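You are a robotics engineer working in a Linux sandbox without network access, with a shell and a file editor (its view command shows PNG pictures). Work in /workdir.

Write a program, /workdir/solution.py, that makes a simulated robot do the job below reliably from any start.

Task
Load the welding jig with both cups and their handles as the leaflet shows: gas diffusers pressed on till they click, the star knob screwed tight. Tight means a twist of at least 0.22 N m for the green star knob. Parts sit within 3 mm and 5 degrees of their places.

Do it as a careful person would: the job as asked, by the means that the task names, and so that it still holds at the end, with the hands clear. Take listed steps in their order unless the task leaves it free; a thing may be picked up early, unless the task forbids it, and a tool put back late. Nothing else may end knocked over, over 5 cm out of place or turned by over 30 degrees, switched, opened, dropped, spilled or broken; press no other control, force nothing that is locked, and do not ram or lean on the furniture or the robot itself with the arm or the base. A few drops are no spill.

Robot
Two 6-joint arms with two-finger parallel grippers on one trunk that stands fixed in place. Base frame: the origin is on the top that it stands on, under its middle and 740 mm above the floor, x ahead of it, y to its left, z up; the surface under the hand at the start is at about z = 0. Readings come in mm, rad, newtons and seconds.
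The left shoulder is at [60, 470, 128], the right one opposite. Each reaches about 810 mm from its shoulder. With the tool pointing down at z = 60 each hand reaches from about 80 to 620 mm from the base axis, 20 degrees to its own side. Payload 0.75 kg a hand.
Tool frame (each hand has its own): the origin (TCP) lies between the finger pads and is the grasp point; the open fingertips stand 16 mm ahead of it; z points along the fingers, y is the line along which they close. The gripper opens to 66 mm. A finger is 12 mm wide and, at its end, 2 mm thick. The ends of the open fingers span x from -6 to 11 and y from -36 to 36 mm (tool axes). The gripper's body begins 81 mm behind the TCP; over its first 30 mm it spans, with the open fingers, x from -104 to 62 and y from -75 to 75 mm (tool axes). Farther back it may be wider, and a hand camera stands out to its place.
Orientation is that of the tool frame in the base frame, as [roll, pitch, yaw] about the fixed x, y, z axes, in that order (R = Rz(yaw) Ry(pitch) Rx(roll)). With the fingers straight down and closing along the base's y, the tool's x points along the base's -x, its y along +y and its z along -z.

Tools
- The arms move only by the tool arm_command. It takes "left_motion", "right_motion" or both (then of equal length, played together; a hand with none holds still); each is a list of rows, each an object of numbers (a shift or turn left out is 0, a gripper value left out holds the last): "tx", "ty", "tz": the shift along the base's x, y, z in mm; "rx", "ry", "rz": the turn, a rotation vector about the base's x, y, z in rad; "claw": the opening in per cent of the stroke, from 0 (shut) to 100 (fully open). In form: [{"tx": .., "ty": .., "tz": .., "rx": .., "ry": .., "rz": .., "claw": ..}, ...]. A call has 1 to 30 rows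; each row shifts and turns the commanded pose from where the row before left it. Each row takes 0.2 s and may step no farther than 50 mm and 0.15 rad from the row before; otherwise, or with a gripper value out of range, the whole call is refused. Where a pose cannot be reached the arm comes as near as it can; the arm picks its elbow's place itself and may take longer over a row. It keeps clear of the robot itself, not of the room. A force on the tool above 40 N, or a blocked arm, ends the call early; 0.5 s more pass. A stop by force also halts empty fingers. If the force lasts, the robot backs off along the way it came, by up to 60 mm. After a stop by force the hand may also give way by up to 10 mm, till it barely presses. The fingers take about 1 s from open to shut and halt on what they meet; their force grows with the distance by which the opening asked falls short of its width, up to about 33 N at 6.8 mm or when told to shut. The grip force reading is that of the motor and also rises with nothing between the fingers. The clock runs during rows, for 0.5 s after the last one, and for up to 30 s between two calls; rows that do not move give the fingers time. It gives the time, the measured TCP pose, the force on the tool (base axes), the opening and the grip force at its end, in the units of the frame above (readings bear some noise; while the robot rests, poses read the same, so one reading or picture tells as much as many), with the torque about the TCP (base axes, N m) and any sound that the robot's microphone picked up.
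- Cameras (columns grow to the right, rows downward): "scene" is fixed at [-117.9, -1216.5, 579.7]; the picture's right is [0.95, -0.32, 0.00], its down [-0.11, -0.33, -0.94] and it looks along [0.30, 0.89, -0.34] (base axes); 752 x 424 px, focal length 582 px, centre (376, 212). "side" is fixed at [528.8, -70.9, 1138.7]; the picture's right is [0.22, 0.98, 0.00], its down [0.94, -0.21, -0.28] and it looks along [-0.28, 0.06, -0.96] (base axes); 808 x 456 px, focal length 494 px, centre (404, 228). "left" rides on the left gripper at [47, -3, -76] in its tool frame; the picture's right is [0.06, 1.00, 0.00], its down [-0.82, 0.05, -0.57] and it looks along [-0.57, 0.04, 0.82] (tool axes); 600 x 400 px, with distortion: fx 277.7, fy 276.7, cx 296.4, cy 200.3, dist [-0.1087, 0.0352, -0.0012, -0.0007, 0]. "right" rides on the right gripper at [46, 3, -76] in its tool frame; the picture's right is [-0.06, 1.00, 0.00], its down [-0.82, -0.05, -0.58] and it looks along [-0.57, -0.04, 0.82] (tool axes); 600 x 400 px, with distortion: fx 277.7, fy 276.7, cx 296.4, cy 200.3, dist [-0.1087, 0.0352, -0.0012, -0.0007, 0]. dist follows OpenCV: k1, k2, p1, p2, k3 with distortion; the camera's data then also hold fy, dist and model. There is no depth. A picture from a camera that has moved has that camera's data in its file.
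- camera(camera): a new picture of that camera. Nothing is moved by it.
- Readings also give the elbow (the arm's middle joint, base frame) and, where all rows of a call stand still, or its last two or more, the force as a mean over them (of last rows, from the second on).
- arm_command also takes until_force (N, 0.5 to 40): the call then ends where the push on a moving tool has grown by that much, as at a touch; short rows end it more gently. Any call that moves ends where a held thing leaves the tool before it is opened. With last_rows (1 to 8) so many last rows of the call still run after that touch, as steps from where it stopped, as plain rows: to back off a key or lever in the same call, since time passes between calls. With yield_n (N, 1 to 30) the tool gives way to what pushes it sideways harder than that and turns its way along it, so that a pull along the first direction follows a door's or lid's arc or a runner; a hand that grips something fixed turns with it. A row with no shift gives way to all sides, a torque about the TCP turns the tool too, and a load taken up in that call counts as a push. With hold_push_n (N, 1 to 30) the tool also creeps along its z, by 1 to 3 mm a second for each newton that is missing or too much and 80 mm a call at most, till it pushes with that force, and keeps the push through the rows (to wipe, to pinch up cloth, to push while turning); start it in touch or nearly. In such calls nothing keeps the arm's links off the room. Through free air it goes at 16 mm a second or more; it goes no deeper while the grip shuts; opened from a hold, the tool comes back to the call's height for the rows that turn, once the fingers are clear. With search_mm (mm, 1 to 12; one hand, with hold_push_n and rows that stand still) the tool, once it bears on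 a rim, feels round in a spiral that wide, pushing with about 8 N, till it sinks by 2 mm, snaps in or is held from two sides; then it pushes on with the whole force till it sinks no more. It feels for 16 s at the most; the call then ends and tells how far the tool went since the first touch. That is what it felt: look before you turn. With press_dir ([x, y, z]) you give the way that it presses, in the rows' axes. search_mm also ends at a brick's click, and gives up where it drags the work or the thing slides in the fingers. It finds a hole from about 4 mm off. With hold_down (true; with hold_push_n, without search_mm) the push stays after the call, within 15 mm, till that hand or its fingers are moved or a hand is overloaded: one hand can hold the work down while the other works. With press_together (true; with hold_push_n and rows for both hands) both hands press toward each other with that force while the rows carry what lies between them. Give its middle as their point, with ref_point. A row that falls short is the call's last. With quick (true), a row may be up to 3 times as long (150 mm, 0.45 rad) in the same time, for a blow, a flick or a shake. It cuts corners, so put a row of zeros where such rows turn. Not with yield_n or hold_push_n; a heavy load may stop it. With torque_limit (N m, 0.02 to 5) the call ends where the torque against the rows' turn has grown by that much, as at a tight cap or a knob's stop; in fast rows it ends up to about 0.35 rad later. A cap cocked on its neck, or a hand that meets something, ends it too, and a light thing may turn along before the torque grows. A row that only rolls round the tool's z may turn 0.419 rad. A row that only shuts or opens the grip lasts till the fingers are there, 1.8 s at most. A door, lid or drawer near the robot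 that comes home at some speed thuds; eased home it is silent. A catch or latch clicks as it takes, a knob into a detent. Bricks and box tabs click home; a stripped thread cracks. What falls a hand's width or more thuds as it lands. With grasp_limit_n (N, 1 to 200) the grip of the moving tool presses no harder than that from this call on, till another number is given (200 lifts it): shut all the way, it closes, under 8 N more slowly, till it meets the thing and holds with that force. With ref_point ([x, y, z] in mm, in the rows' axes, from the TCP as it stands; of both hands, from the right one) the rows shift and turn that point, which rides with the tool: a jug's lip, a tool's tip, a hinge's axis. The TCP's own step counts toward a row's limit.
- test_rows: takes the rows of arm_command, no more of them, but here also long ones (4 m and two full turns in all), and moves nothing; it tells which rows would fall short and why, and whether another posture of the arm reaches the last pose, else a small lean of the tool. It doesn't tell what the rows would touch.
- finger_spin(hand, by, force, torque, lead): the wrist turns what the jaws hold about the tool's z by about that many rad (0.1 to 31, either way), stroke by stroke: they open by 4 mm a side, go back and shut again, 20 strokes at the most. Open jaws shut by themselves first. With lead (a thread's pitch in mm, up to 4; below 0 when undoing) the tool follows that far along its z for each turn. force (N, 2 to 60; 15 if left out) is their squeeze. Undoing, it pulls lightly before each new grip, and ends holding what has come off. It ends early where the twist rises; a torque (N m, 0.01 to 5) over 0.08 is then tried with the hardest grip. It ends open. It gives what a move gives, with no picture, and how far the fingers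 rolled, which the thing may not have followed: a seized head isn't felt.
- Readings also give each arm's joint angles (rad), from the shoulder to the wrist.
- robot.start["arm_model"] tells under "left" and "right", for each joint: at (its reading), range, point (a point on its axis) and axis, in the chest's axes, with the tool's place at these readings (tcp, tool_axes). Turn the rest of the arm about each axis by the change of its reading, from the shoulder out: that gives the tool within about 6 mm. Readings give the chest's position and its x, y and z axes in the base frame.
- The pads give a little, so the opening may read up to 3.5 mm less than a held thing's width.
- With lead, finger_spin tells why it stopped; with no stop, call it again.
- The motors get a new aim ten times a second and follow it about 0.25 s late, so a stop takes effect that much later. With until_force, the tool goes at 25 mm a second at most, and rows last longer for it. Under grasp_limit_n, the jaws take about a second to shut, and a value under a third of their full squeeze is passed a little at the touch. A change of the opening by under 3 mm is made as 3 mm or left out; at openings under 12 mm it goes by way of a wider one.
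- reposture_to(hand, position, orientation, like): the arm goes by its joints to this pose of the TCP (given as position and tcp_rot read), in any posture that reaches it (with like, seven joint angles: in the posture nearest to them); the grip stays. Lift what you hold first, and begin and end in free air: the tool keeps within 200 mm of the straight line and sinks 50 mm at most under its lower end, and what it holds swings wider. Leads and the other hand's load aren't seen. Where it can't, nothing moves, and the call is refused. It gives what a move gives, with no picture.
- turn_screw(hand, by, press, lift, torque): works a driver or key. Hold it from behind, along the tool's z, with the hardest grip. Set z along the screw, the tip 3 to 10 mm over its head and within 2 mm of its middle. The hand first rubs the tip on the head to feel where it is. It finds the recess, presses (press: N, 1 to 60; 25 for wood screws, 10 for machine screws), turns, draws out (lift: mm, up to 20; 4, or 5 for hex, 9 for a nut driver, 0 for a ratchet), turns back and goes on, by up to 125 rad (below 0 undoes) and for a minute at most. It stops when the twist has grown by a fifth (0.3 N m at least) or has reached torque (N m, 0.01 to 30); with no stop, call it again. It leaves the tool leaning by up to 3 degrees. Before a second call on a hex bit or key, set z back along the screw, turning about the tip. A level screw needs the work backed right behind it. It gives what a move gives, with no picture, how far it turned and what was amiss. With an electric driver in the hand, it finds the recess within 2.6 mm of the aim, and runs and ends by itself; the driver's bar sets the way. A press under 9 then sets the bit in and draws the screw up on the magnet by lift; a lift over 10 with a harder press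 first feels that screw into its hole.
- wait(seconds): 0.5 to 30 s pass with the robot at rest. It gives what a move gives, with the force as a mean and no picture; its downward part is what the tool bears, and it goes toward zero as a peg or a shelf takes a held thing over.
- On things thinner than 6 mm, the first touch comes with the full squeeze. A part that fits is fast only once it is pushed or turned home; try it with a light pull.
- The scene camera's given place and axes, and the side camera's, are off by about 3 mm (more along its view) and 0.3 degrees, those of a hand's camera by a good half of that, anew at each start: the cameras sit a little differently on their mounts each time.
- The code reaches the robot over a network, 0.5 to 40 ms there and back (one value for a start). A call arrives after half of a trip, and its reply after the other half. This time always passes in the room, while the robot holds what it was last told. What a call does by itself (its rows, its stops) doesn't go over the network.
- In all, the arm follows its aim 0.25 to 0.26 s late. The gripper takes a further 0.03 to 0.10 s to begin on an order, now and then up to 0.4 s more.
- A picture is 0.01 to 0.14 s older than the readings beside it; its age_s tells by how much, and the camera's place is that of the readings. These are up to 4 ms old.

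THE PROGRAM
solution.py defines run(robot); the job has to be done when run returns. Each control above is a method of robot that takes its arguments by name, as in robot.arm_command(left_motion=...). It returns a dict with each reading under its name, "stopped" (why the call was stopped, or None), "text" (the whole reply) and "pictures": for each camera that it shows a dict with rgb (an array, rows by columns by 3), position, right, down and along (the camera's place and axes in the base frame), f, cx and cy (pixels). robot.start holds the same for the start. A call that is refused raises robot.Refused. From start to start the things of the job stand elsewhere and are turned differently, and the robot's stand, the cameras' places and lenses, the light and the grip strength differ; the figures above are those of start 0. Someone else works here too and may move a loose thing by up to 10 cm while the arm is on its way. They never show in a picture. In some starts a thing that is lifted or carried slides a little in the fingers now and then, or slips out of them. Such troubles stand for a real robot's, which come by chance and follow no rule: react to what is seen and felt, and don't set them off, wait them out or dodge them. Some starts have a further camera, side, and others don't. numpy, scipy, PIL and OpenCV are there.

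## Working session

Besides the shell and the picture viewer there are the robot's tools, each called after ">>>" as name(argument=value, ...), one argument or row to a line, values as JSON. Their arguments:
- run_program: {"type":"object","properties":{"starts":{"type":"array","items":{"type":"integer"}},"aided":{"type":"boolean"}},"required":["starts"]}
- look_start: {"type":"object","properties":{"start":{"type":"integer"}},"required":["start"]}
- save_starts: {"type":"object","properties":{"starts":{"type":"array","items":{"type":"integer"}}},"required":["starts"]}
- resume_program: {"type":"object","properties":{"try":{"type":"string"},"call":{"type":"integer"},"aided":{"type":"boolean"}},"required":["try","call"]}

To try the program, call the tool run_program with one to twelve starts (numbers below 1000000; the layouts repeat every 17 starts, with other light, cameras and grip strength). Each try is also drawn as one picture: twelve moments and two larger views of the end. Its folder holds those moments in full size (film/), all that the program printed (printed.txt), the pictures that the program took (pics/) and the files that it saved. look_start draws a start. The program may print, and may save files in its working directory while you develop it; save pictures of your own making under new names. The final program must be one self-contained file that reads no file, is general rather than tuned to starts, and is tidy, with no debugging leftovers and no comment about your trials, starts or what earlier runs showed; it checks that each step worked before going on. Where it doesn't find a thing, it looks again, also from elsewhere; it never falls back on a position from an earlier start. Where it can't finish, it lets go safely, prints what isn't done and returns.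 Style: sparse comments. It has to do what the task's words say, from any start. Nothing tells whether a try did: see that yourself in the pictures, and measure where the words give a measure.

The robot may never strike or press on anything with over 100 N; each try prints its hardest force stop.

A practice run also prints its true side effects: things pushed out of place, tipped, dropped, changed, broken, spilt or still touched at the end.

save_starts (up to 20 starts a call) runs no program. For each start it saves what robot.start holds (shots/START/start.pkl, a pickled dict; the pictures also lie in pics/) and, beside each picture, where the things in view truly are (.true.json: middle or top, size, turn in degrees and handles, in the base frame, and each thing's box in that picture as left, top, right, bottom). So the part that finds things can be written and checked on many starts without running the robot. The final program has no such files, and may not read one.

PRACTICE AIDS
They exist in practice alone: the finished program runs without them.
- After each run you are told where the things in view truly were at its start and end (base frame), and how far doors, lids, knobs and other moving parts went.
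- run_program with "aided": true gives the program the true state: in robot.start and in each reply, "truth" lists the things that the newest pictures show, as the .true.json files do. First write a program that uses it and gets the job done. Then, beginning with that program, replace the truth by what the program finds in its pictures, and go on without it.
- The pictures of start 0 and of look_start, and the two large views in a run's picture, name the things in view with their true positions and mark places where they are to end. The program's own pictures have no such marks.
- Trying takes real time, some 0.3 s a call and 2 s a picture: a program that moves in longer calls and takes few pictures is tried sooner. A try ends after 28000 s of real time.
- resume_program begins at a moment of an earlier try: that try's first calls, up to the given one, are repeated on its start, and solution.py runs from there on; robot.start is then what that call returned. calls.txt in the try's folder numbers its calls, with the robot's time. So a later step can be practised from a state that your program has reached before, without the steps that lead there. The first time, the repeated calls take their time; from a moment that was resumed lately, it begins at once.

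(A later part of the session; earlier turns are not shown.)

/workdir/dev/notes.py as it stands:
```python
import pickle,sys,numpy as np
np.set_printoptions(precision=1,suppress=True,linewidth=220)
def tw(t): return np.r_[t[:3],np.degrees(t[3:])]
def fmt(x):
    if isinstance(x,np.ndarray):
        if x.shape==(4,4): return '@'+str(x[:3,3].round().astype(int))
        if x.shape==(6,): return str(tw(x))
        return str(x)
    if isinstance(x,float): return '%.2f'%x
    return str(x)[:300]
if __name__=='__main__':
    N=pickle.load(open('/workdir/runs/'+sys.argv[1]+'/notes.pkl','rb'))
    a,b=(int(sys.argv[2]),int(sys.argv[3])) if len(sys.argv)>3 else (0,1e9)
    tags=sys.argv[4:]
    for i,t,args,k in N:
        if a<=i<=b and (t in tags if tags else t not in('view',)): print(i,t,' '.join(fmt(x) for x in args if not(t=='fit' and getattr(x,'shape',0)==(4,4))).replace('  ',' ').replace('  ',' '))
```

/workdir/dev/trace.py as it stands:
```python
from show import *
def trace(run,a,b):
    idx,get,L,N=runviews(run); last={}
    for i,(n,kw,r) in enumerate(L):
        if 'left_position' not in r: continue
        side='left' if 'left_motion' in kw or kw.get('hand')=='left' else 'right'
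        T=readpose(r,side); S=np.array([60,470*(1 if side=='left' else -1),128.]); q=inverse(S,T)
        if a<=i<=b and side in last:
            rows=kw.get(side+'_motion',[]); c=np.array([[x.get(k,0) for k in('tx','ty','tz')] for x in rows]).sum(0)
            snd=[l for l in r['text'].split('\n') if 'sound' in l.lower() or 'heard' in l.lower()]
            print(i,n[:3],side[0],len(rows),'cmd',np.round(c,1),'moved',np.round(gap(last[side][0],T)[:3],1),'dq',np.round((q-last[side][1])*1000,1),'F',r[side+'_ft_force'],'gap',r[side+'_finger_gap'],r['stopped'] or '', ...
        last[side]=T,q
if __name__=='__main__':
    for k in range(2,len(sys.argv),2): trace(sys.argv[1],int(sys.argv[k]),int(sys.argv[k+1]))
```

>>> run_program(
  starts=[34,35,36],
)

```text
start 34: the program ran to its end; ended at 376 s after 256 calls; force stops 0; side effects: none; picture: runs/018_start34/film.png
truly, at the start (base frame, mm): copper nest middle [162.0, 162.0, 9.0], turned 32.0 degrees; blue handle block middle [462.0, 143.0, 23.0], turned 159.0 degrees; small steel cup middle [285.0, 236.0, 31.0], turned 16.0 degrees; small cup handle middle [392.0, 301.0, 6.0], turned 47.0 degrees; red pressure disc middle [478.0, 313.0, 16.0], turned -73.0 degrees; copper nest middle [361.0, -269.0, 9.0], turned 174.0 degrees; blue handle block middle [357.0, -357.0, 23.0], turned -50.0 degrees; small steel cup middle [288.0, -368.0, 31.0], turned 104.0 degrees; small cup handle middle [462.0, -286.0, 6.0], turned -111.0 degrees; red pressure disc middle [497.0, -354.0, 16.0], turned 99.0 degrees; grey clamp bar middle [447.0, 11.0, 6.0], turned -135.0 degrees; brass collar middle [265.0, 147.0, 6.0], turned -109.0 degrees; gas diffuser middle [215.0, 385.0, 27.0], turned -49.0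 degrees; gas diffuser middle [169.0, -290.0, 27.0], turned -10.0 degrees; green star knob middle [439.0, -176.0, 12.0], turned 177.0 degrees; leaflet middle [653.0, -69.0, 133.0], turned -88.0 degrees
truly, at the end (base frame, mm): copper nest middle [310.0, 10.0, 25.0], turned 137.0 degrees; blue handle block middle [310.0, 55.0, 39.0], turned 90.0 degrees; small steel cup middle [285.0, 236.0, 31.0], turned 16.0 degrees; small cup handle middle [392.0, 301.0, 6.0], turned 47.0 degrees; red pressure disc middle [478.0, 313.0, 16.0], turned -73.0 degrees; copper nest middle [310.0, -110.0, 25.0], turned 99.0 degrees; blue handle block middle [310.0, -155.0, 39.0], turned -90.0 degrees; small steel cup middle [288.0, -368.0, 31.0], turned 104.0 degrees; small cup handle middle [462.0, -286.0, 6.0], turned -111.0 degrees; red pressure disc middle [497.0, -354.0, 16.0], turned 99.0 degrees; grey clamp bar middle [447.0, 11.0, 6.0], turned -135.0 degrees; brass collar middle [265.0, 147.0, 6.0], turned -109.0 degrees; gas diffuser middle [353.0, 50.0, 49.0], turned -23.0 degrees; gas diffuser middle [353.0, -150.0, 48.0], turned -89.0 degrees; green star knob middle [439.0, -176.0, 12.0], turned 177.0 degrees
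the gas diffuser has not clicked
found no way to seat the gas diffuser

start 35: the program crashed; ended at 290 s after 164 calls; force stops 3, the hardest at 49 N; side effects: cj gas1 is still touched; picture: runs/018_start35/film.png
truly, at the start (base frame, mm): copper nest middle [459.0, -107.0, 9.0], turned 170.0 degrees; blue handle block middle [466.0, 53.0, 23.0], turned 176.0 degrees; small steel cup middle [440.0, 259.0, 31.0], turned 15.0 degrees; small cup handle middle [326.0, 258.0, 6.0], turned 52.0 degrees; red pressure disc middle [356.0, 177.0, 16.0], turned 76.0 degrees; copper nest middle [494.0, -577.0, 9.0], turned -57.0 degrees; blue handle block middle [432.0, -183.0, 23.0], turned 11.0 degrees; small steel cup middle [568.0, -371.0, 31.0], turned 14.0 degrees; small cup handle middle [409.0, -328.0, 6.0], turned -123.0 degrees; red pressure disc middle [495.0, -453.0, 16.0], turned -77.0 degrees; grey clamp bar middle [186.0, -318.0, 6.0], turned -144.0 degrees; brass collar middle [265.0, 215.0, 6.0], turned -30.0 degrees; gas diffuser middle [280.0, 93.0, 27.0], turned 0.0 degrees; gas diffuser middle [411.0, -473.0, 27.0], turned 173.0 degrees; green star knob middle [231.0, -426.0, 12.0], turned 100.0 degrees; leaflet middle [638.0, -90.0, 133.0], turned -97.0 degrees
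truly, at the end (base frame, mm): copper nest middle [310.0, -160.0, 25.0], turned -10.0 degrees; blue handle block middle [310.0, -205.0, 39.0], turned -90.0 degrees; small steel cup middle [440.0, 259.0, 31.0], turned 15.0 degrees; small cup handle middle [326.0, 258.0, 6.0], turned 52.0 degrees; red pressure disc middle [356.0, 177.0, 16.0], turned 76.0 degrees; copper nest middle [310.0, -40.0, 25.0], turned 3.0 degrees; blue handle block middle [310.0, 6.0, 39.0], turned 90.0 degrees; small steel cup middle [568.0, -371.0, 31.0], turned 14.0 degrees; small cup handle middle [409.0, -328.0, 6.0], turned -123.0 degrees; red pressure disc middle [495.0, -453.0, 16.0], turned -77.0 degrees; grey clamp bar middle [186.0, -318.0, 6.0], turned -144.0 degrees; brass collar middle [265.0, 215.0, 6.0], turned -30.0 degrees; gas diffuser middle [280.0, 93.0, 27.0], turned 0.0 degrees; gas diffuser middle [353.0, -200.0, 48.0], turned 154.0 degrees; green star knob middle [231.0, -426.0, 12.0], turned 100.0 degrees; leaflet middle [638.0, -90.0, 133.0], turned -97.0 degrees
the right arm stopped: stopped in row 5 (right hand): the force on the tool passed its limit at 49 N (the readings are from after the stop); the commanded pose is now the measured one
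the right arm stopped: stopped in row 3 (right hand): the force on the tool passed its limit at 40 N (the readings are from after the stop); the commanded pose is now the measured one
Traceback (most recent call last):
  File "solution.py", line 1587, in run
    try: _run(LOG)
         ~~~~^^^^^
  File "solution.py", line 1563, in run
    job.park(arm)
    ~~~~~~~~^^^^^
  File "solution.py", line 1251, in park
    self.travel(arm, spot)
    ~~~~~~~~~~~^^^^^^^^^^^
  File "solution.py", line 1245, in travel
    arm.glide(path, opening=opening)
    ~~~~~~~~~^^^^^^^^^^^^^^^^^^^^^^^
  File "solution.py", line 784, in glide
    self.follow(path, **options)
    ~~~~~~~~~~~^^^^^^^^^^^^^^^^^
  File "solution.py", line 775, in follow
    self.play(commands + commands[-1:] * 2 + [self.command_for(path[-1], 0)], **options)
    ~~~~~~~~~^^^^^^^^^^^^^^^^^^^^^^^^^^^^^^^^^^^^^^^^^^^^^^^^^^^^^^^^^^^^^^^^^^^^^^^^^^^
  File "solution.py", line 759, in play
    raise Trouble(f"the {self.name} arm stopped: {reply['stopped'] or 'out of reach'}")
<run_path>.Trouble: the right arm stopped: stopped in row 4 (right hand): the force on the tool passed its limit at 41 N (the readings are from after the stop); the commanded pose is now the measured one

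start 36: the program ran to its end; ended at 442 s after 388 calls; force stops 0; side effects: none; picture: runs/018_start36/film.png
truly, at the start (base frame, mm): copper nest middle [57.0, 179.0, 9.0], turned 48.0 degrees; blue handle block middle [84.0, 336.0, 23.0], turned 50.0 degrees; small steel cup middle [204.0, 275.0, 31.0], turned -83.0 degrees; small cup handle middle [306.0, 184.0, 6.0], turned 52.0 degrees; red pressure disc middle [373.0, 395.0, 16.0], turned -9.0 degrees; copper nest middle [29.0, -327.0, 9.0], turned 87.0 degrees; blue handle block middle [401.0, 12.0, 23.0], turned -25.0 degrees; small steel cup middle [493.0, -370.0, 31.0], turned -87.0 degrees; small cup handle middle [337.0, -318.0, 6.0], turned -99.0 degrees; red pressure disc middle [264.0, -391.0, 16.0], turned -27.0 degrees; grey clamp bar middle [165.0, -244.0, 6.0], turned -112.0 degrees; brass collar middle [90.0, 7.0, 6.0], turned -107.0 degrees; gas diffuser middle [376.0, 230.0, 27.0], turned 136.0 degrees; gas diffuser middle [250.0, -194.0, 27.0], turned -76.0 degrees; green star knob middle [393.0, -110.0, 12.0], turned 101.0 degrees; leaflet middle [549.0, 81.0, 133.0], turned -93.0 degrees
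truly, at the end (base frame, mm): copper nest middle [210.0, 60.0, 25.0], turned -177.0 degrees; blue handle block middle [73.0, 284.0, 15.0], turned 63.0 degrees; small steel cup middle [204.0, 275.0, 31.0], turned -83.0 degrees; small cup handle middle [306.0, 184.0, 6.0], turned 52.0 degrees; red pressure disc middle [373.0, 395.0, 16.0], turned -9.0 degrees; copper nest middle [210.0, -60.0, 25.0], turned -63.0 degrees; blue handle block middle [210.0, -105.0, 39.0], turned -90.0 degrees; small steel cup middle [493.0, -370.0, 31.0], turned -87.0 degrees; small cup handle middle [337.0, -318.0, 6.0], turned -99.0 degrees; red pressure disc middle [264.0, -391.0, 16.0], turned -27.0 degrees; grey clamp bar middle [165.0, -244.0, 6.0], turned -112.0 degrees; brass collar middle [90.0, 7.0, 6.0], turned -107.0 degrees; gas diffuser middle [376.0, 230.0, 27.0], turned 136.0 degrees; gas diffuser middle [250.0, -194.0, 27.0], turned -76.0 degrees; green star knob middle [393.0, -110.0, 12.0], turned 101.0 degrees; espresso mug middle [565.0, 573.0, 31.0], turned 110.0 degrees
the left arm stopped: stopped in row 6 (left hand): the held thing left the tool; the commanded pose is now the measured one
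the left arm stopped: stopped in row 5 (left hand): the held thing left the tool; the commanded pose is now the measured one
the blue handle block does not lie as it did
the blue handle block does not lie as it did
the blue handle block does not lie as it did
the blue handle block does not lie as it did
the blue handle block does not lie as it did
the blue handle block does not lie as it did
the blue handle block does not lie as it did
the blue handle block does not lie as it did
the blue handle block does not lie as it did
the blue handle block does not lie as it did
found no way to seat the blue handle block
```

```bash
cd /workdir/dev && python3 notes.py 018_start34 0 1000 move hover grip over sink down press check trouble | cut -c1-200
```

```text
55 move copper nest right 0.96 True @[-5 0 19] @[ 51 -218 0] @[ 0 -60 16]
57 hover 0.89499533 0.1554982
60 grip copper nest 57.60 [ 0.1 -0.5 -0.7 -0.2 0. -0.2]
67 over [-0.3 0. 11.5 -0.1 0.1 0. ]
68 sink 3.50 [-0.1 -0.5 3.3 -0.2 0. -0.1]
69 sink -1.50 [-0.3 0. 0.3 0.1 -0.1 -0.1]
70 down [-0.4 0.2 0.7 0.2 -0.1 -0.1]
73 check copper nest 1.00 [-0.2 -0.1 0.5 0. -0.2 -0. ]
73 move copper nest left 0.96 True @[-5 0 19] @[-149 211 0] @[ 0 60 16]
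76 hover 0.895433 -0.12882207
79 grip copper nest 58.00 [ 0.3 0.2 -0.7 0.2 0.1 0.1]
86 over [ 0.2 -0.3 12.6 0.1 -0.1 0.1]
87 sink 3.50 [-0.6 0.1 4.3 0.1 0.2 0.2]
88 sink -1.50 [-0.8 -0.2 1.4 -0.2 0. 0.2]
89 down [-0.3 0. 1.1 -0.1 -0. 0.3]
92 check copper nest 1.00 [-0.2 0.1 1.3 -0. -0. 0. ]
92 move blue handle block left 2.68 True @[ 2 0 24] @[152 193 0] @[ 0 105 16]
94 hover 0.9290079 0.060033284
97 grip blue handle block 25.20 [ 0.8 0.6 0.2 0.1 -0.1 0.1]
104 over [ 0.1 0.2 11.1 0. 0. -0. ]
105 sink 3.00 [-0.1 0.2 2.3 0.2 0.1 0. ]
106 sink -1.50 [ 0.5 -0.2 0.5 -0.1 0. 0.2]
107 down [ 0.5 0. 0.8 -0.1 0. 0.4]
110 check blue handle block 0.99 [ 0.3 0.3 1.5 -0.2 0.1 0. ]
110 move blue handle block right 4.26 True @[11 0 21] @[ 48 -307 0] @[ 0 -105 16]
113 hover 0.7795609 0.1583523
116 grip blue handle block 25.60 [-0.4 -0. 0.3 -0.1 -0.1 0.3]
124 over [-0.6 -0.2 10.8 -0.1 0.2 0. ]
125 sink 3.00 [0.4 0.7 7.6 0.2 0.1 0.1]
126 sink 3.00 [ 0.5 0.7 7.7 0.4 -0.1 -0.2]
127 sink 3.00 [ 0.4 0.8 7.5 0.2 -0. -0.3]
129 sink -1.50 [0.3 0.4 1.1 0.1 0. 0.3]
130 down [ 0.4 0.3 1.3 -1. 0.1 0.2]
133 check blue handle block 1.00 [ 0.3 -0.4 0.6 -0.1 -0.2 0. ]
140 move gas diffuser right 1.65 True @[-5 0 19] @[-141 -241 0] @[ 43 -100 21]
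142 hover 0.8467012 -0.16293643
145 grip gas diffuser 17.20 [ 0. -0.5 -1.2 -0.2 0.1 0. ]
154 over [ 0.1 0.5 14.3 0.2 0. -0.1]
155 sink 6.50 [-0.3 -0.3 6.3 -0. -0.2 0. ]
156 sink -1.50 [0.3 0.4 0.7 0.1 0.1 0. ]
157 down [ 0.4 0.6 0.5 0.1 0.1 -0. ]
158 press 8 [ 0.2 0.6 0.3 0.2 -0.1 -0.1] [0.2, -0.9, 5.1] 
159 press 12 [-0.1 0.6 -0.9 -0.1 0.1 -0.2] [3.3, 2.6, 11.0] 
160 press 16 [-0.3 0.5 -1. 0.1 -0.1 -0.2] [2.4, 2.5, 13.7] 
161 press 20 [-0.4 0.3 -1.2 0. 0. 0. ] [2.7, 2.1, 16.2] 
169 press 8 [ 2.9 -1.7 0.4 0. -0.2 -0.1] [1.9, -0.6, 8.5] 
170 press 12 [ 1.8 -3.2 0.3 0. -0.2 -0.4] [-1.3, -3.6, 10.4] 
171 press 16 [ 1. -0.5 -0.2 -0.1 0.3 -0.1] [3.7, 3.2, 18.6] snap
175 check gas diffuser 0.70 [-0. -0. -0.6 -0.1 -0.2 -0. ]
182 move gas diffuser left 1.73 True @[-5 0 19] @[-97 436 0] @[ 43 100 21]
185 hover 0.8648072 0.106644526
188 grip gas diffuser 17.20 [-0.3 -0.3 -0.2 0.2 0.1 -0.1]
197 over [-0.1 0.4 14.8 0. 0. -0.1]
198 sink 6.50 [ 0.6 -0.1 6. 0. 0.1 -0.2]
199 sink -1.50 [ 0.3 -0.7 0.1 -0.1 0.2 0.2]
200 down [ 0.5 -0.7 -0.1 -0.2 0. 0.2]
201 press 8 [ 0.4 -0.2 0.1 0. 0.1 -0.1] [-1.9, 0.7, 2.9] 
202 press 12 [ 0.4 -0.2 0. -0. -0.1 0.1] [0.1, 0.9, 11.3] 
203 press 16 [ 0.4 -0.1 -0.3 -0.1 0.2 0.1] [0.7, -1.5, 14.1] 
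204 press 20 [ 0.4 0.1 -4.9 0.2 0.2 0.1] [-2.1, 1.2, 13.2] 
211 press 8 [ 2.2 1.4 0.3 0. -0.1 -0. ] [-1.3, 2.7, 6.9] 
212 press 12 [ 3.1 2.7 0. -0.3 -0.4 0.3] [-1.8, 3.3, 7.7] 
216 check gas diffuser 0.88 [ 0.2 -0.2 -0.6 -0.4 0.3 0. ]
216 trouble the gas diffuser has not clicked
```

```bash
cd /workdir/dev && python3 notes.py 018_start35 120 1000 move hover grip over sink down press check trouble | cut -c1-200; python3 trace.py 018_start35 148 170 | cut -c1-220
```

```text
120 grip blue handle block 25.20 [-0. -0.7 -0.7 -0.1 -0.1 0. ]
127 move blue handle block right 0.98 True @[ 8 0 24] @[-197 187 0] @[ 0 -105 16]
130 hover 0.9008621 0.6976243
133 grip blue handle block 25.20 [ 0.3 -0.1 -0.1 -0.2 -0. -0.1]
141 over [-0.1 0.1 12.1 0.2 0.2 -0.2]
142 sink 3.00 [-0. 0.1 2.2 0. -0.2 -0.1]
143 sink -1.50 [ 0.3 0.7 0.6 0.2 -0.2 0. ]
144 down [ 0. 0.4 0.8 -0.4 -0.2 -0. ]
147 check blue handle block 0.99 [ 0.2 0.3 1.1 -0.6 -0. 0.1]
147 move gas diffuser right 1.62 True @[-5 0 19] @[ 101 -374 0] @[ 43 -100 21]
149 hover 0.8968241 0.021454979
151 grip gas diffuser 17.20 [-1.1 -0.4 -1.1 0. 0. 0.1]
161 over [ 0.9 -0.1 21. 0.5 -0.6 -0.2]
162 trouble the right arm stopped: stopped in row 5 (right hand): the force on the tool passed its limit at 49 N (the readings are from after the stop); the commanded pose is now the measured one
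148 arm r 17 cmd [ 112.1 -256.4  -14.5] moved [ 111.7 -255.2  -15.3] dq [ -783.1   173.4  -170.2    -5.    189.6 -2350.5] F [-0.5, -0.6, -1.1] gap 32.2 
150 arm r 8 cmd [-11.3   1.  -67.9] moved [-11.7   2.  -67.6] dq [   3.    74.   142.7    1.5 -216.8    3. ] F [1.7, 0.4, -1.6] gap 32.2 
151 arm r 1 cmd [0. 0. 0.] moved [0. 0. 0.] dq [0. 0. 0. 0. 0. 0.] F [6.1, -0.3, -0.3] gap 17.2 
152 arm r 6 cmd [ 0.5 -0.1 24.8] moved [ 0.5  0.  25.1] dq [ -0.  -43.8 -30.    2.1  73.6  -6. ] F [1.2, 0.8, -0.9] gap 14.9 
154 arm r 14 cmd [-55.4 268.2  21.1] moved [-54.6 265.6  18.6] dq [ 652.5   57.  -169.1  140.8   51.4  866.1] F [-0.9, -0.1, -4.4] gap 14.9 
156 arm r 5 cmd [ 0.2  0.2 -9.5] moved [ 0.6  0.6 -3.9] dq [ -0.5   1.1  11.4   2.  -23.3   0.6] F [1.3, 0.3, 7.3] gap 14.9 
158 arm r 4 cmd [-0.1  0.  -4. ] moved [ 0.7  0.2 -0.2] dq [-0.9  0.6 -0.5  0.5 -2.7 -4.9] F [-2.3, -3.2, 11.2] gap 14.9 
159 arm r 4 cmd [-0.4 -0.1 -2. ] moved [-0.3 -0.3 -0.9] dq [ 1.2  2.3 -0.  -2.7  1.3  4.8] F [-3.1, -2.8, 11.8] gap 14.9  heard: snap
160 arm r 4 cmd [-0.3  0.  -2. ] moved [-0.1 -0.2 -0.1] dq [-1.5 -1.5  2.7  2.8 -2.8 -1.5] F [-3.2, -3.1, 14.6] gap 14.9 
161 arm r 4 cmd [-0.2  0.1 -2. ] moved [-0.1  0.   0. ] dq [ 0.  -3.4  4.8  0.4 -6.4  0. ] F [-5.4, -5.0, 18.0] gap 14.9 
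162 arm r 7 cmd [ -0.2   0.2 -10.5] moved [-0.3  0.  -0.4] dq [ 1.3 -2.7  5.3 -1.5 -6.8  1.8] F [0.5, 0.2, 2.1] gap 15.1 stopped in row 5 (right hand): the force on the tool passed its limit at 49 N (the readings are fro
163 arm r 15 cmd [  54.9 -268.6  -24.4] moved [-0.9  0.1  7. ] dq [  0.9  -1.  -22.3   0.7  40.2  13.2] F [-1.3, -1.7, 3.1] gap 14.9 stopped in row 3 (right hand): the force on the tool passed its limit at 40 N (the read
164 arm r 15 cmd [-105.  -273.7  217.7] moved [-3.8  1.3 15.2] dq [  4.9 -11.  -34.6   6.3  69.  -36.9] F [-0.6, -0.8, 4.8] gap 14.9 stopped in row 4 (right hand): the force on the tool passed its limit at 41 N (the read
```

```bash
cd /workdir/dev && export OMP_NUM_THREADS=1 && python3 notes.py 018_start35 105 162 | cut -c1-200; python3 show.py fs 018_start35 118-126 149-157
```

```text
105 jig right 0.90 293.05 [ 0.3 0.3 -0.5 -0. 0. 0. ]
105 fit blue handle block 0.79 654.39 [-0. -0. 0. -0. -0. -0.] 53.35
105 fit blue handle block 0.80 654.38 [-0. -0. 0. -0. -0. -0.] 53.95
105 nudge [-0.6 -2.5 -2.5 -0. 0.1 0.1]
106 nudge [-0.5 -0.3 -2.1 -0.2 0.2 0.1]
107 nudge [-0.1 0.1 -2.4 0.1 0. 0.2]
108 nudge [ 0.2 0.3 1.4 0.2 -0.2 -0.2]
109 over [ 0.1 -0.2 11.6 0. -0. -0.2]
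110 sink 3.00 [-0.2 -0.6 2.1 -0.1 -0.1 0. ]
111 sink -1.50 [-0.1 -0.1 0.5 0. -0.1 0. ]
112 jig right 0.85 333.81 [ 0. -0.1 -0.5 0. 0. -0. ]
112 fit blue handle block 0.88 570.34 [ 0. 0.1 -0. 0.2 -0.1 0. ] 45.27
112 fit blue handle block 0.88 570.24 [ 0. 0.1 -0. 0.2 -0.1 0.1] 45.08
112 down [ 0.3 0.2 0.6 0.2 -0.2 0.1]
115 jig right 0.90 327.05 [ 0.2 0.1 -0.1 -0. 0. 0.1]
115 fit blue handle block 0.96 339.14 [ 0.2 0.4 1. -0.1 -0. 0.1] 38.80
115 check blue handle block 0.96 [ 0.2 0.4 1. -0.1 -0. 0.1]
115 move blue handle block left 5.08 False @[ 9 0 23] @[157 153 0] @[-197 187 0]
118 jig left 1.00 156.79 [-0.4 -0.5 -0.2 0. -0. 0.1]
118 fit blue handle block 0.93 315.61 [ 0.1 -0. 0.8 -0. -0. -0.1] 22.11
118 fit blue handle block 0.93 315.61 [ 0.1 -0. 0.8 -0. -0. -0.1] 22.11
118 hover 0.93855727 1.1632087
119 nudge [-0. -0.9 -0.6 -0.1 -0.1 0. ]
120 grip blue handle block 25.20 [-0. -0.7 -0.7 -0.1 -0.1 0. ]
122 jig left 0.90 81.75 [-0.2 -0.3 -0.2 -0. -0. 0. ]
122 fit blue handle block 0.91 588.46 [ 0.2 0. 0.5 0.2 -0. 0.2] 47.61
122 fit blue handle block 0.74 559.20 [-2.6 0.2 0.6 0.4 4.4 -0.4] 42.40
124 jig left 0.00 0.00 [ 0. 0. 0. 0. -0. -0.]
124 fit blue handle block 0.98 587.62 [ 0.1 -0. -0.3 0.1 0.1 -0.1] 55.51
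124 fit blue handle block 0.98 587.49 [ 0.1 -0. -0.4 0.1 0.1 -0.1] 55.69
127 move blue handle block right 0.98 True @[ 8 0 24] @[-197 187 0] @[ 0 -105 16]
130 jig right 0.87 293.05 [ 0.1 0.1 0. 0. 0. -0. ]
130 fit blue handle block 0.99 332.95 [ 0.3 1.4 0.3 -0. -0. 0.1] 24.85
130 fit blue handle block 0.99 332.89 [-0.3 0.3 0.2 -0. -0. 0.1] 25.12
130 hover 0.9008621 0.6976243
131 nudge [-0.9 0.8 -0.5 0.2 -0. 0.2]
132 nudge [-0.2 -0.5 -0. -0.3 -0. -0.1]
133 grip blue handle block 25.20 [ 0.3 -0.1 -0.1 -0.2 -0. -0.1]
135 jig right 0.85 48.13 [-0.1 0.1 -0.1 -0. -0. -0. ]
135 fit blue handle block 0.88 641.51 [-0. 0. -0.8 -0.5 -0.3 0.1] 46.78
135 fit blue handle block 0.86 640.86 [-0. -0. -0.8 -0.5 -0.3 0.1] 47.99
137 jig right 0.88 320.21 [ 0.2 -0.2 -0. 0. 0. -0.1]
137 fit blue handle block 0.82 638.60 [ 0. -0.1 -0.3 0. 0.1 -0.1] 51.37
137 fit blue handle block 0.83 638.45 [ 0. -0.2 -0.3 0. 0.1 -0.1] 51.43
139 jig right 0.95 297.22 [-0. -0.3 -0.1 0. 0. -0. ]
139 fit blue handle block 0.82 638.44 [-0. 0. -0. 0.1 -0. -0.1] 53.44
139 fit blue handle block 0.82 638.42 [-0. 0. -0. 0.1 -0. -0.1] 53.39
139 nudge [-0.7 1.8 -2.4 -0.1 -0.1 0.2]
140 nudge [ 1. -0.6 0. 0. 0. -0.3]
141 nudge [ 0.1 -0.1 -0.6 -0.2 -0.2 0.2]
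141 over [-0.1 0.1 12.1 0.2 0.2 -0.2]
142 sink 3.00 [-0. 0.1 2.2 0. -0.2 -0.1]
143 sink -1.50 [ 0.3 0.7 0.6 0.2 -0.2 0. ]
144 jig right 0.89 317.67 [ 0. -0.5 -0.2 -0. 0. -0. ]
144 fit blue handle block 0.85 552.08 [-0. -0.3 0. -0.6 0. -0. ] 41.72
144 fit blue handle block 0.85 551.95 [-0. -0.4 0. -0.7 0. -0. ] 41.81
144 down [ 0. 0.4 0.8 -0.4 -0.2 -0. ]
147 jig right 0.93 337.61 [ 0.1 -0.1 0.2 0. 0. -0.1]
147 fit blue handle block 0.99 315.69 [ 0.2 0.3 1.1 -0.6 -0. 0.1] 36.26
147 check blue handle block 0.99 [ 0.2 0.3 1.1 -0.6 -0. 0.1]
147 move gas diffuser right 1.62 True @[-5 0 19] @[ 101 -374 0] @[ 43 -100 21]
149 jig right 0.00 0.00 [ 0. -0. 0. -0. 0. 0.]
149 fit gas diffuser 0.79 246.42 [ 0.3 0.1 -0.1 -0. -0. 0. ] 12.94
149 fit gas diffuser 0.79 246.42 [ 0.3 0.1 -0.1 -0. -0. 0. ] 12.94
149 hover 0.8968241 0.021454979
150 nudge [-1.1 -0.4 -1.1 0. 0. 0.1]
151 grip gas diffuser 17.20 [-1.1 -0.4 -1.1 0. 0. 0.1]
153 jig right 0.00 0.00 [ 0. 0. 0. -0. 0. -0.]
153 fit gas diffuser 0.40 355.72 [ 1.5 -0.1 0.2 -0.4 -2. -0.1] 7.42
153 fit gas diffuser 0.41 402.94 [ 1.8 -0. -3.4 -0.4 -12.7 -0.1] 8.38
155 jig right 0.90 181.88 [ 0.2 0. 0.1 0. 0. -0. ]
155 fit gas diffuser 0.35 355.70 [ 0. 0. 0.1 -0.3 0. -0.1] 7.97
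155 fit gas diffuser 0.47 357.12 [ 0.6 -0. -2.1 -0.7 -7.1 0.3] 12.25
157 jig right 0.88 192.34 [ 0.3 -0. 0.1 0. 0. -0. ]
157 fit gas diffuser 0.36 350.28 [-0. 0. -0.1 -0.3 0.4 -0.1] 8.97
157 fit gas diffuser 0.43 363.02 [ 0.5 -0.1 -1.4 -0.9 -7. 0.2] 13.68
157 nudge [-0.5 -0.2 -7.1 -0.3 0.3 0.1]
158 nudge [-1.3 -0.4 -6.9 -0.4 0.4 -0.1]
159 nudge [-0.9 -0. -6. -0.2 0.4 0. ]
160 nudge [-0.9 0.1 -5.9 -0.3 0.3 0.1]
161 over [ 0.9 -0.1 21. 0.5 -0.6 -0.2]
162 trouble the right arm stopped: stopped in row 5 (right hand): the force on the tool passed its limit at 49 N (the readings are from after the stop); the commanded pose is now the measured one
```

View /workdir/pics/s.png

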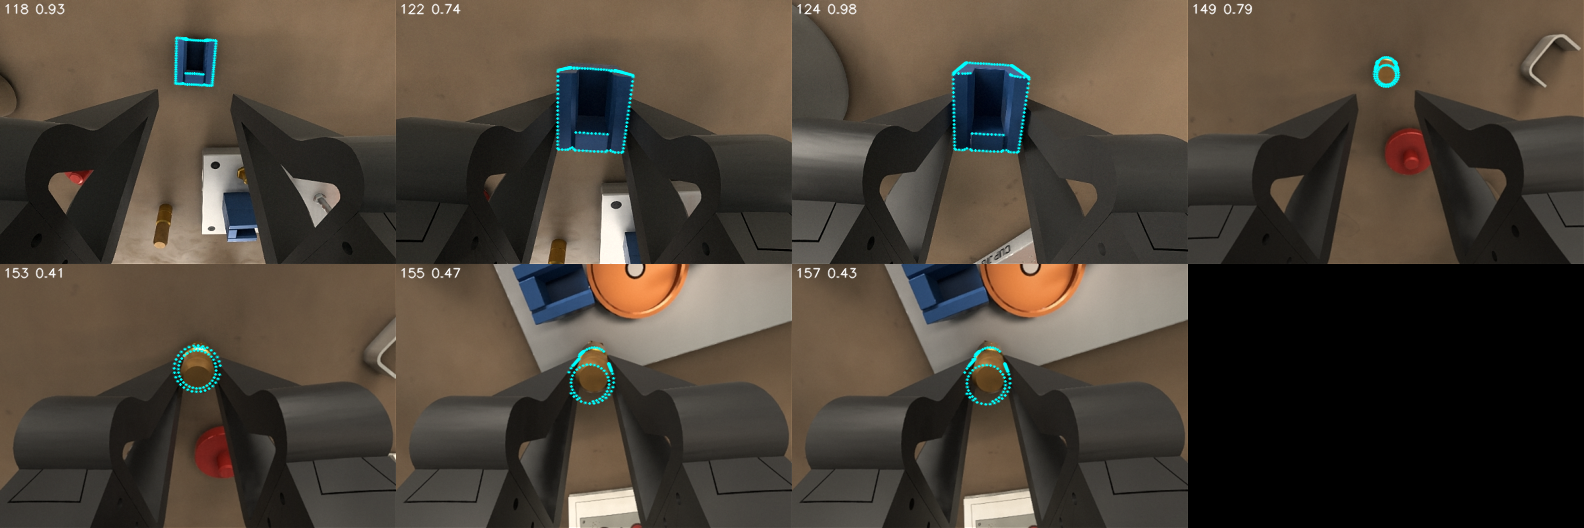

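```bash
cd /workdir/dev && export OMP_NUM_THREADS=1 && python3 notes.py 018_start36 50 190 move hover grip over check trouble seen| cut -c1-200; python3 trace.py 018_start36 50 200 | grep -B3 -A3 "left the" | cut -c1-220
```

```text
55 seen copper nest 1.45 @[-154 179 0]
55 seen copper nest 0.77 @[-183 -328 0]
55 seen blue handle block 1.30 @[191 12 0]
55 seen blue handle block 0.37 @[-125 324 0]
55 seen blue handle block 0.30 @[ 134 -964 0]
55 seen gas diffuser 1.81 @[166 230 0]
55 seen gas diffuser 1.43 @[ 43 -196 0]
55 seen steel cup 0.69 @[360 560 0]
55 seen steel cup 0.64 @[ -7 275 0]
55 seen steel cup 0.47 @[361 367 0]
55 seen steel cup 0.47 @[ 287 -373 0]
55 seen steel cup 0.47 @[400 460 0]
55 seen cup handle 1.28 @[ 97 184 0]
55 seen cup handle 0.85 @[ 128 -318 0]
55 seen cup handle 0.50 @[395 332 0]
55 seen cup handle 0.33 @[403 574 0]
55 seen cup handle 0.30 @[ 348 -358 0]
55 seen red pressure disc 1.33 @[163 395 0]
55 seen red pressure disc 1.33 @[ 56 -391 0]
55 seen grey clamp bar 1.26 @[ -45 -244 0]
55 seen grey clamp bar 0.51 @[ 41 712 0]
55 seen grey clamp bar 0.32 @[350 780 0]
55 seen brass collar 2.02 @[-120 7 0]
55 seen brass collar 0.67 @[167 225 0]
55 seen brass collar 0.48 @[ 43 -192 0]
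55 seen green star knob 2.00 @[ 183 -110 0]
85 seen blue handle block 1.54 @[-126 336 0]
85 seen blue handle block 0.30 @[ 134 -964 0]
100 move copper nest left 0.97 True @[-5 0 19] @[-154 179 0] @[ 0 60 16]
103 hover 0.8848553 -0.13168891
106 grip copper nest 58.00 [-0. 0.1 0.1 0.1 -0. 0.3]
107 trouble the left arm stopped: stopped in row 6 (left hand): the held thing left the tool; the commanded pose is now the measured one
112 seen copper nest 0.72 @[-153 179 0]
127 move copper nest left 0.97 True @[-5 0 19] @[-153 179 0] @[ 0 60 16]
129 hover 0.8898109 -0.096719146
132 grip copper nest 58.00 [ 0.1 0.4 -0.5 0.1 -0.1 0.1]
142 over [-0.2 1. 11.6 0.2 0.3 0.1]
148 check copper nest 1.00 [ 0.2 -0.3 1.2 0.3 0.2 0. ]
163 move copper nest right 0.98 True @[-5 0 19] @[-183 -328 0] @[ 0 -60 16]
166 hover 0.88001233 -0.07830311
168 grip copper nest 57.60 [ 0.3 -0.2 -1.2 0.1 -0. -0.2]
175 over [ 0.1 0.3 12.1 -0. -0. 0.2]
181 check copper nest 1.00 [-0.1 0.4 0.9 -0.1 -0. 0. ]
104 arm l 8 cmd [  0.1  10.3 -66.2] moved [  0.3  10.3 -65.3] dq [   3.6   98.3  130.4   -3.6 -224.6    0.3] F [0.3, 0.7, -0.9] gap 66.0 
105 arm l 4 cmd [-0.2  0.1 -1.5] moved [-0.4  0.3 -1.6] dq [-2.7  3.5  2.2  2.2 -4.7  3.2] F [0.5, 2.1, -1.6] gap 66.0 
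106 arm l 1 cmd [0. 0. 0.] moved [-0.1 -0.1  0. ] dq [-0.3 -1.   1.  -0.1 -2.1 -0.2] F [0.1, -1.1, -0.1] gap 58.0 
107 arm l 6 cmd [-0.   0.1 25. ] moved [ 0.2  0.  25.8] dq [ -0.4 -55.8 -31.2   1.7  87.   -3.1] F [0.1, 0.1, -0.6] gap 0.0 stopped in row 6 (left hand): the held thing left the tool; the commanded pose is now the measur
108 arm l 1 cmd [0. 0. 0.] moved [ 0.  -0.1  0. ] dq [-0.   0.3 -0.4 -0.   0.1 -0. ] F [-0.1, 0.6, -0.8] gap 66.0 
109 arm l 7 cmd [-0.1 -8.2 49.6] moved [-0.3 -8.3 48. ] dq [  -0.5  -56.2 -112.5   -1.2  174.7    3.7] F [0.6, -1.7, -0.4] gap 66.0 
110 rep l 0 cmd 0.0 moved [0.2 1.9 0.6] dq [ 0.6 -0.1 -0.5  0.1 10.6 -0.4] F [0.3, 1.8, -0.3] gap 66.0 
```

View /workdir/runs/018_start36/film.png

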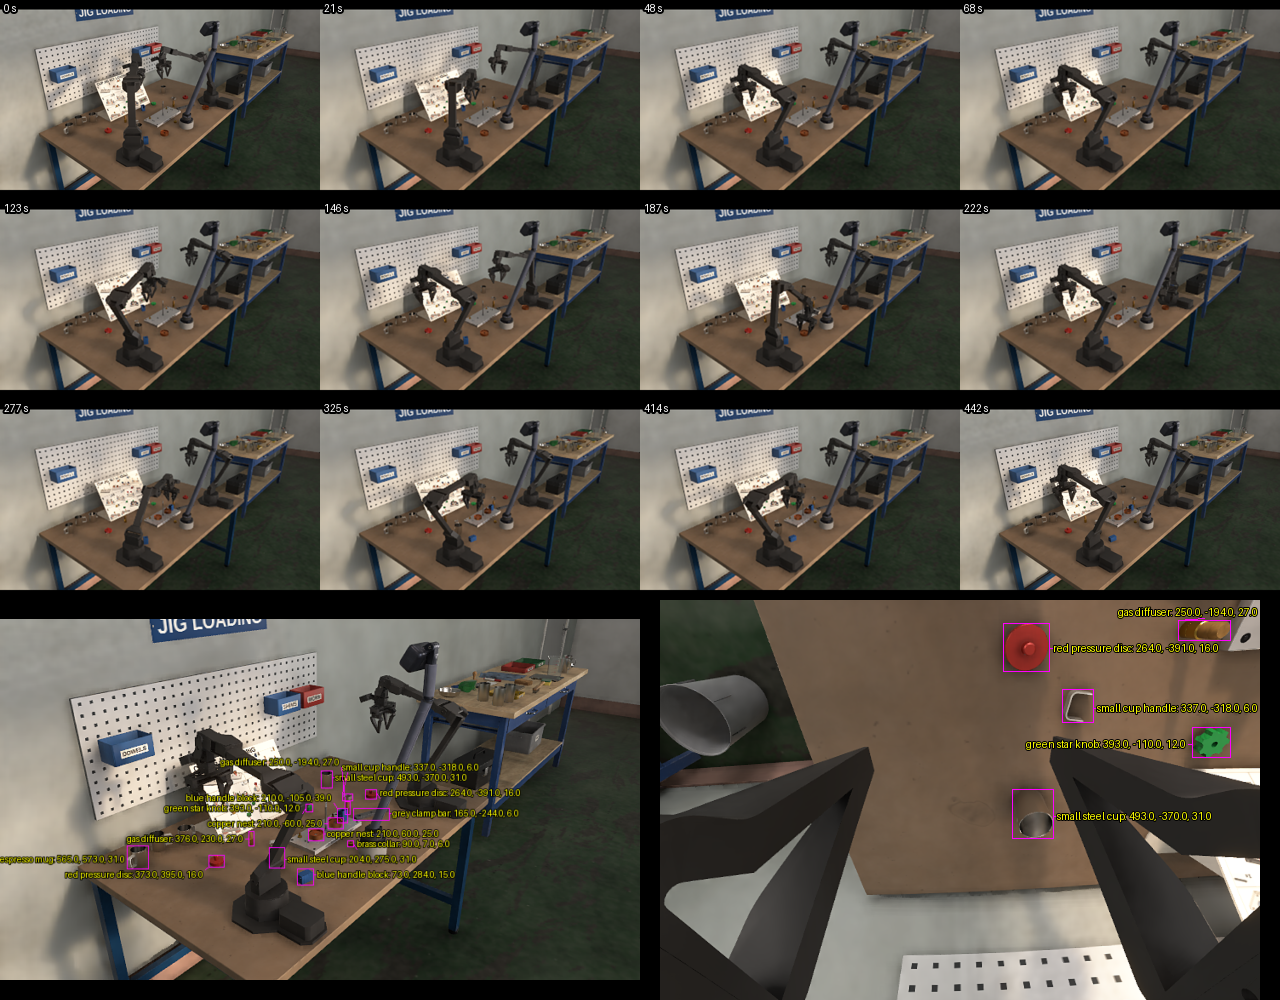

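```bash
cd /workdir/dev && export OMP_NUM_THREADS=1 && python3 notes.py 018_start36 181 260 move hover grip over check trouble seen fit| cut -c1-200; python3 trace.py 018_start36 200 300 | grep -B5 -A3 "left the" | cut -c1-260
```

```text
181 fit copper nest 1.00 340.52 [-0.1 0.4 0.9 -0.1 -0. 0. ] 40.89
181 check copper nest 1.00 [-0.1 0.4 0.9 -0.1 -0. 0. ]
191 move blue handle block left 3.30 True @[ 7 0 24] @[191 12 0] @[ 0 -105 16]
194 fit blue handle block 0.92 395.36 [-1.3 0.7 0.8 -0. -0. 0.5] 30.65
194 fit blue handle block 0.93 395.40 [-0.8 0.5 0.8 -0. -0. 0.5] 30.72
194 hover 0.9337309 1.1120635
196 grip blue handle block 25.20 [-0. -0.1 -1.1 0.3 -0.2 -0.2]
198 fit blue handle block 0.79 713.49 [ 0.4 -0.1 -0.5 -0.3 -0.5 -0.3] 57.56
198 fit blue handle block 0.79 713.31 [ 0.4 -0.1 -0.5 -0.3 -0.5 -0.3] 57.64
200 fit blue handle block 0.79 711.67 [ 0.1 -0.2 -0.2 0.3 0. 0.1] 63.14
200 fit blue handle block 0.78 707.20 [ 0. -0.2 -0.3 0.4 0.1 -0. ] 63.60
202 fit blue handle block 0.85 706.58 [-0.1 -0.1 -0.1 0.1 0.1 -0. ] 62.70
202 fit blue handle block 0.85 706.51 [-0.1 -0.1 -0.1 0.1 0.1 -0. ] 62.76
206 over [ 0. -0.8 12.2 -0.1 -0.1 -0.1]
209 fit blue handle block 0.90 599.58 [-0.1 -0.1 -0. -0.1 0.1 0. ] 46.35
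209 fit blue handle block 0.90 599.54 [-0.1 -0.1 -0. -0.1 0.1 0. ] 46.37
212 fit blue handle block 0.99 337.67 [ 0.2 0.2 1.1 -0.5 0.3 -0.1] 38.91
212 check blue handle block 0.99 [ 0.2 0.2 1.1 -0.5 0.3 -0.1]
241 move blue handle block left 10.68 False @[-3 0 20] @[-126 336 0] @[-146 190 0]
244 fit blue handle block 0.96 391.90 [-1.3 -2.3 1. -0. 0. -0. ] 29.57
244 fit blue handle block 0.95 392.11 [-0.4 -0.2 1.1 -0. 0. -0. ] 30.47
244 hover 0.9449623 0.9213455
247 grip blue handle block 25.20 [ 0.1 0.7 -0.2 0.2 0. -0.3]
249 fit blue handle block 0.12 581.64 [ 0.2 0.2 0.5 -1.7 1.2 -0.1] 4.45
249 fit blue handle block 0.24 539.50 [ 2.4 3. -0.3 1.9 -1.2 -0.1] 13.20
250 trouble the left arm stopped: stopped in row 5 (left hand): the held thing left the tool; the commanded pose is now the measured one
254 seen blue handle block 0.65 @[-136 290 0]
256 move blue handle block left 0.48 True @[ 8 0 24] @[-136 290 0] @[ 0 105 16]
258 fit blue handle block 0.35 356.72 [-1.8 -3.2 0. 0. -0. -0.2] 14.32
258 fit blue handle block 0.35 356.53 [-1.8 0.5 -0. 0. -0. -0.2] 14.87
258 hover 0.82749355 0.079607226
258 trouble the blue handle block does not lie as it did
243 arm l 4 cmd [ -0.4  -2.2 -35.5] moved [ -0.2  -0.6 -39.6] dq [   0.1   90.9   58.1   -1.6 -145.3  -36.7] F [0.6, 0.1, -0.6] gap 40.0 
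245 arm l 8 cmd [ 27.8  32.5 -52.3] moved [ 26.6  31.6 -51.1] dq [  65.6   49.9  187.9   55.4 -245.6  -24.9] F [0.4, 2.0, 1.3] gap 40.0 
246 arm l 4 cmd [ 0.4  0.6 -1.8] moved [ 1.1  1.3 -2. ] dq [ 4.1 11.7  2.   1.9 -3.9 -6.8] F [0.8, 0.3, 0.0] gap 40.0 
247 arm l 1 cmd [0. 0. 0.] moved [ 0.  -0.1  0. ] dq [ 0.1  0.2 -0.3  0.1  0.1  0.1] F [-0.7, -1.5, -0.9] gap 25.2 
248 arm l 6 cmd [-0.2 -0.4 25.2] moved [ 0.5 -0.1 24.7] dq [  1.8 -89.1 -19.6  -5.9  99.   34.3] F [-0.2, 1.0, -1.4] gap 25.2 
250 arm l 15 cmd [ -18.6 -141.9   -9.9] moved [ -0.7 -42.2  58.4] dq [ -60.4 -111.6 -155.6   92.5  170.6  238.9] F [-0.7, -1.2, -0.2] gap 0.0 stopped in row 5 (left hand): the held thing left the tool; the commanded pose is now the measured one
251 arm l 1 cmd [0. 0. 0.] moved [0. 0. 0.] dq [0. 0. 0. 0. 0. 0.] F [-1.3, -1.6, 0.5] gap 40.0 
252 rep l 0 cmd 0.0 moved [0.5 1.3 1. ] dq [ 0.1  0.5 -0.3  0.5  9.   2.9] F [-0.1, -0.8, -2.1] gap 40.0 
253 arm l 14 cmd [  6.8 -14.9 121.4] moved [  6.1 -14.9 121.8] dq [ 468.9 -385.  -267.3 -396.7   89.6 -544.4] F [-0.8, 0.1, -0.1] gap 66.0 
```

```bash
cd /workdir/dev && export OMP_NUM_THREADS=1 && python3 show.py f 018_start36 244 249 254 258
```

```text
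(no output)
```

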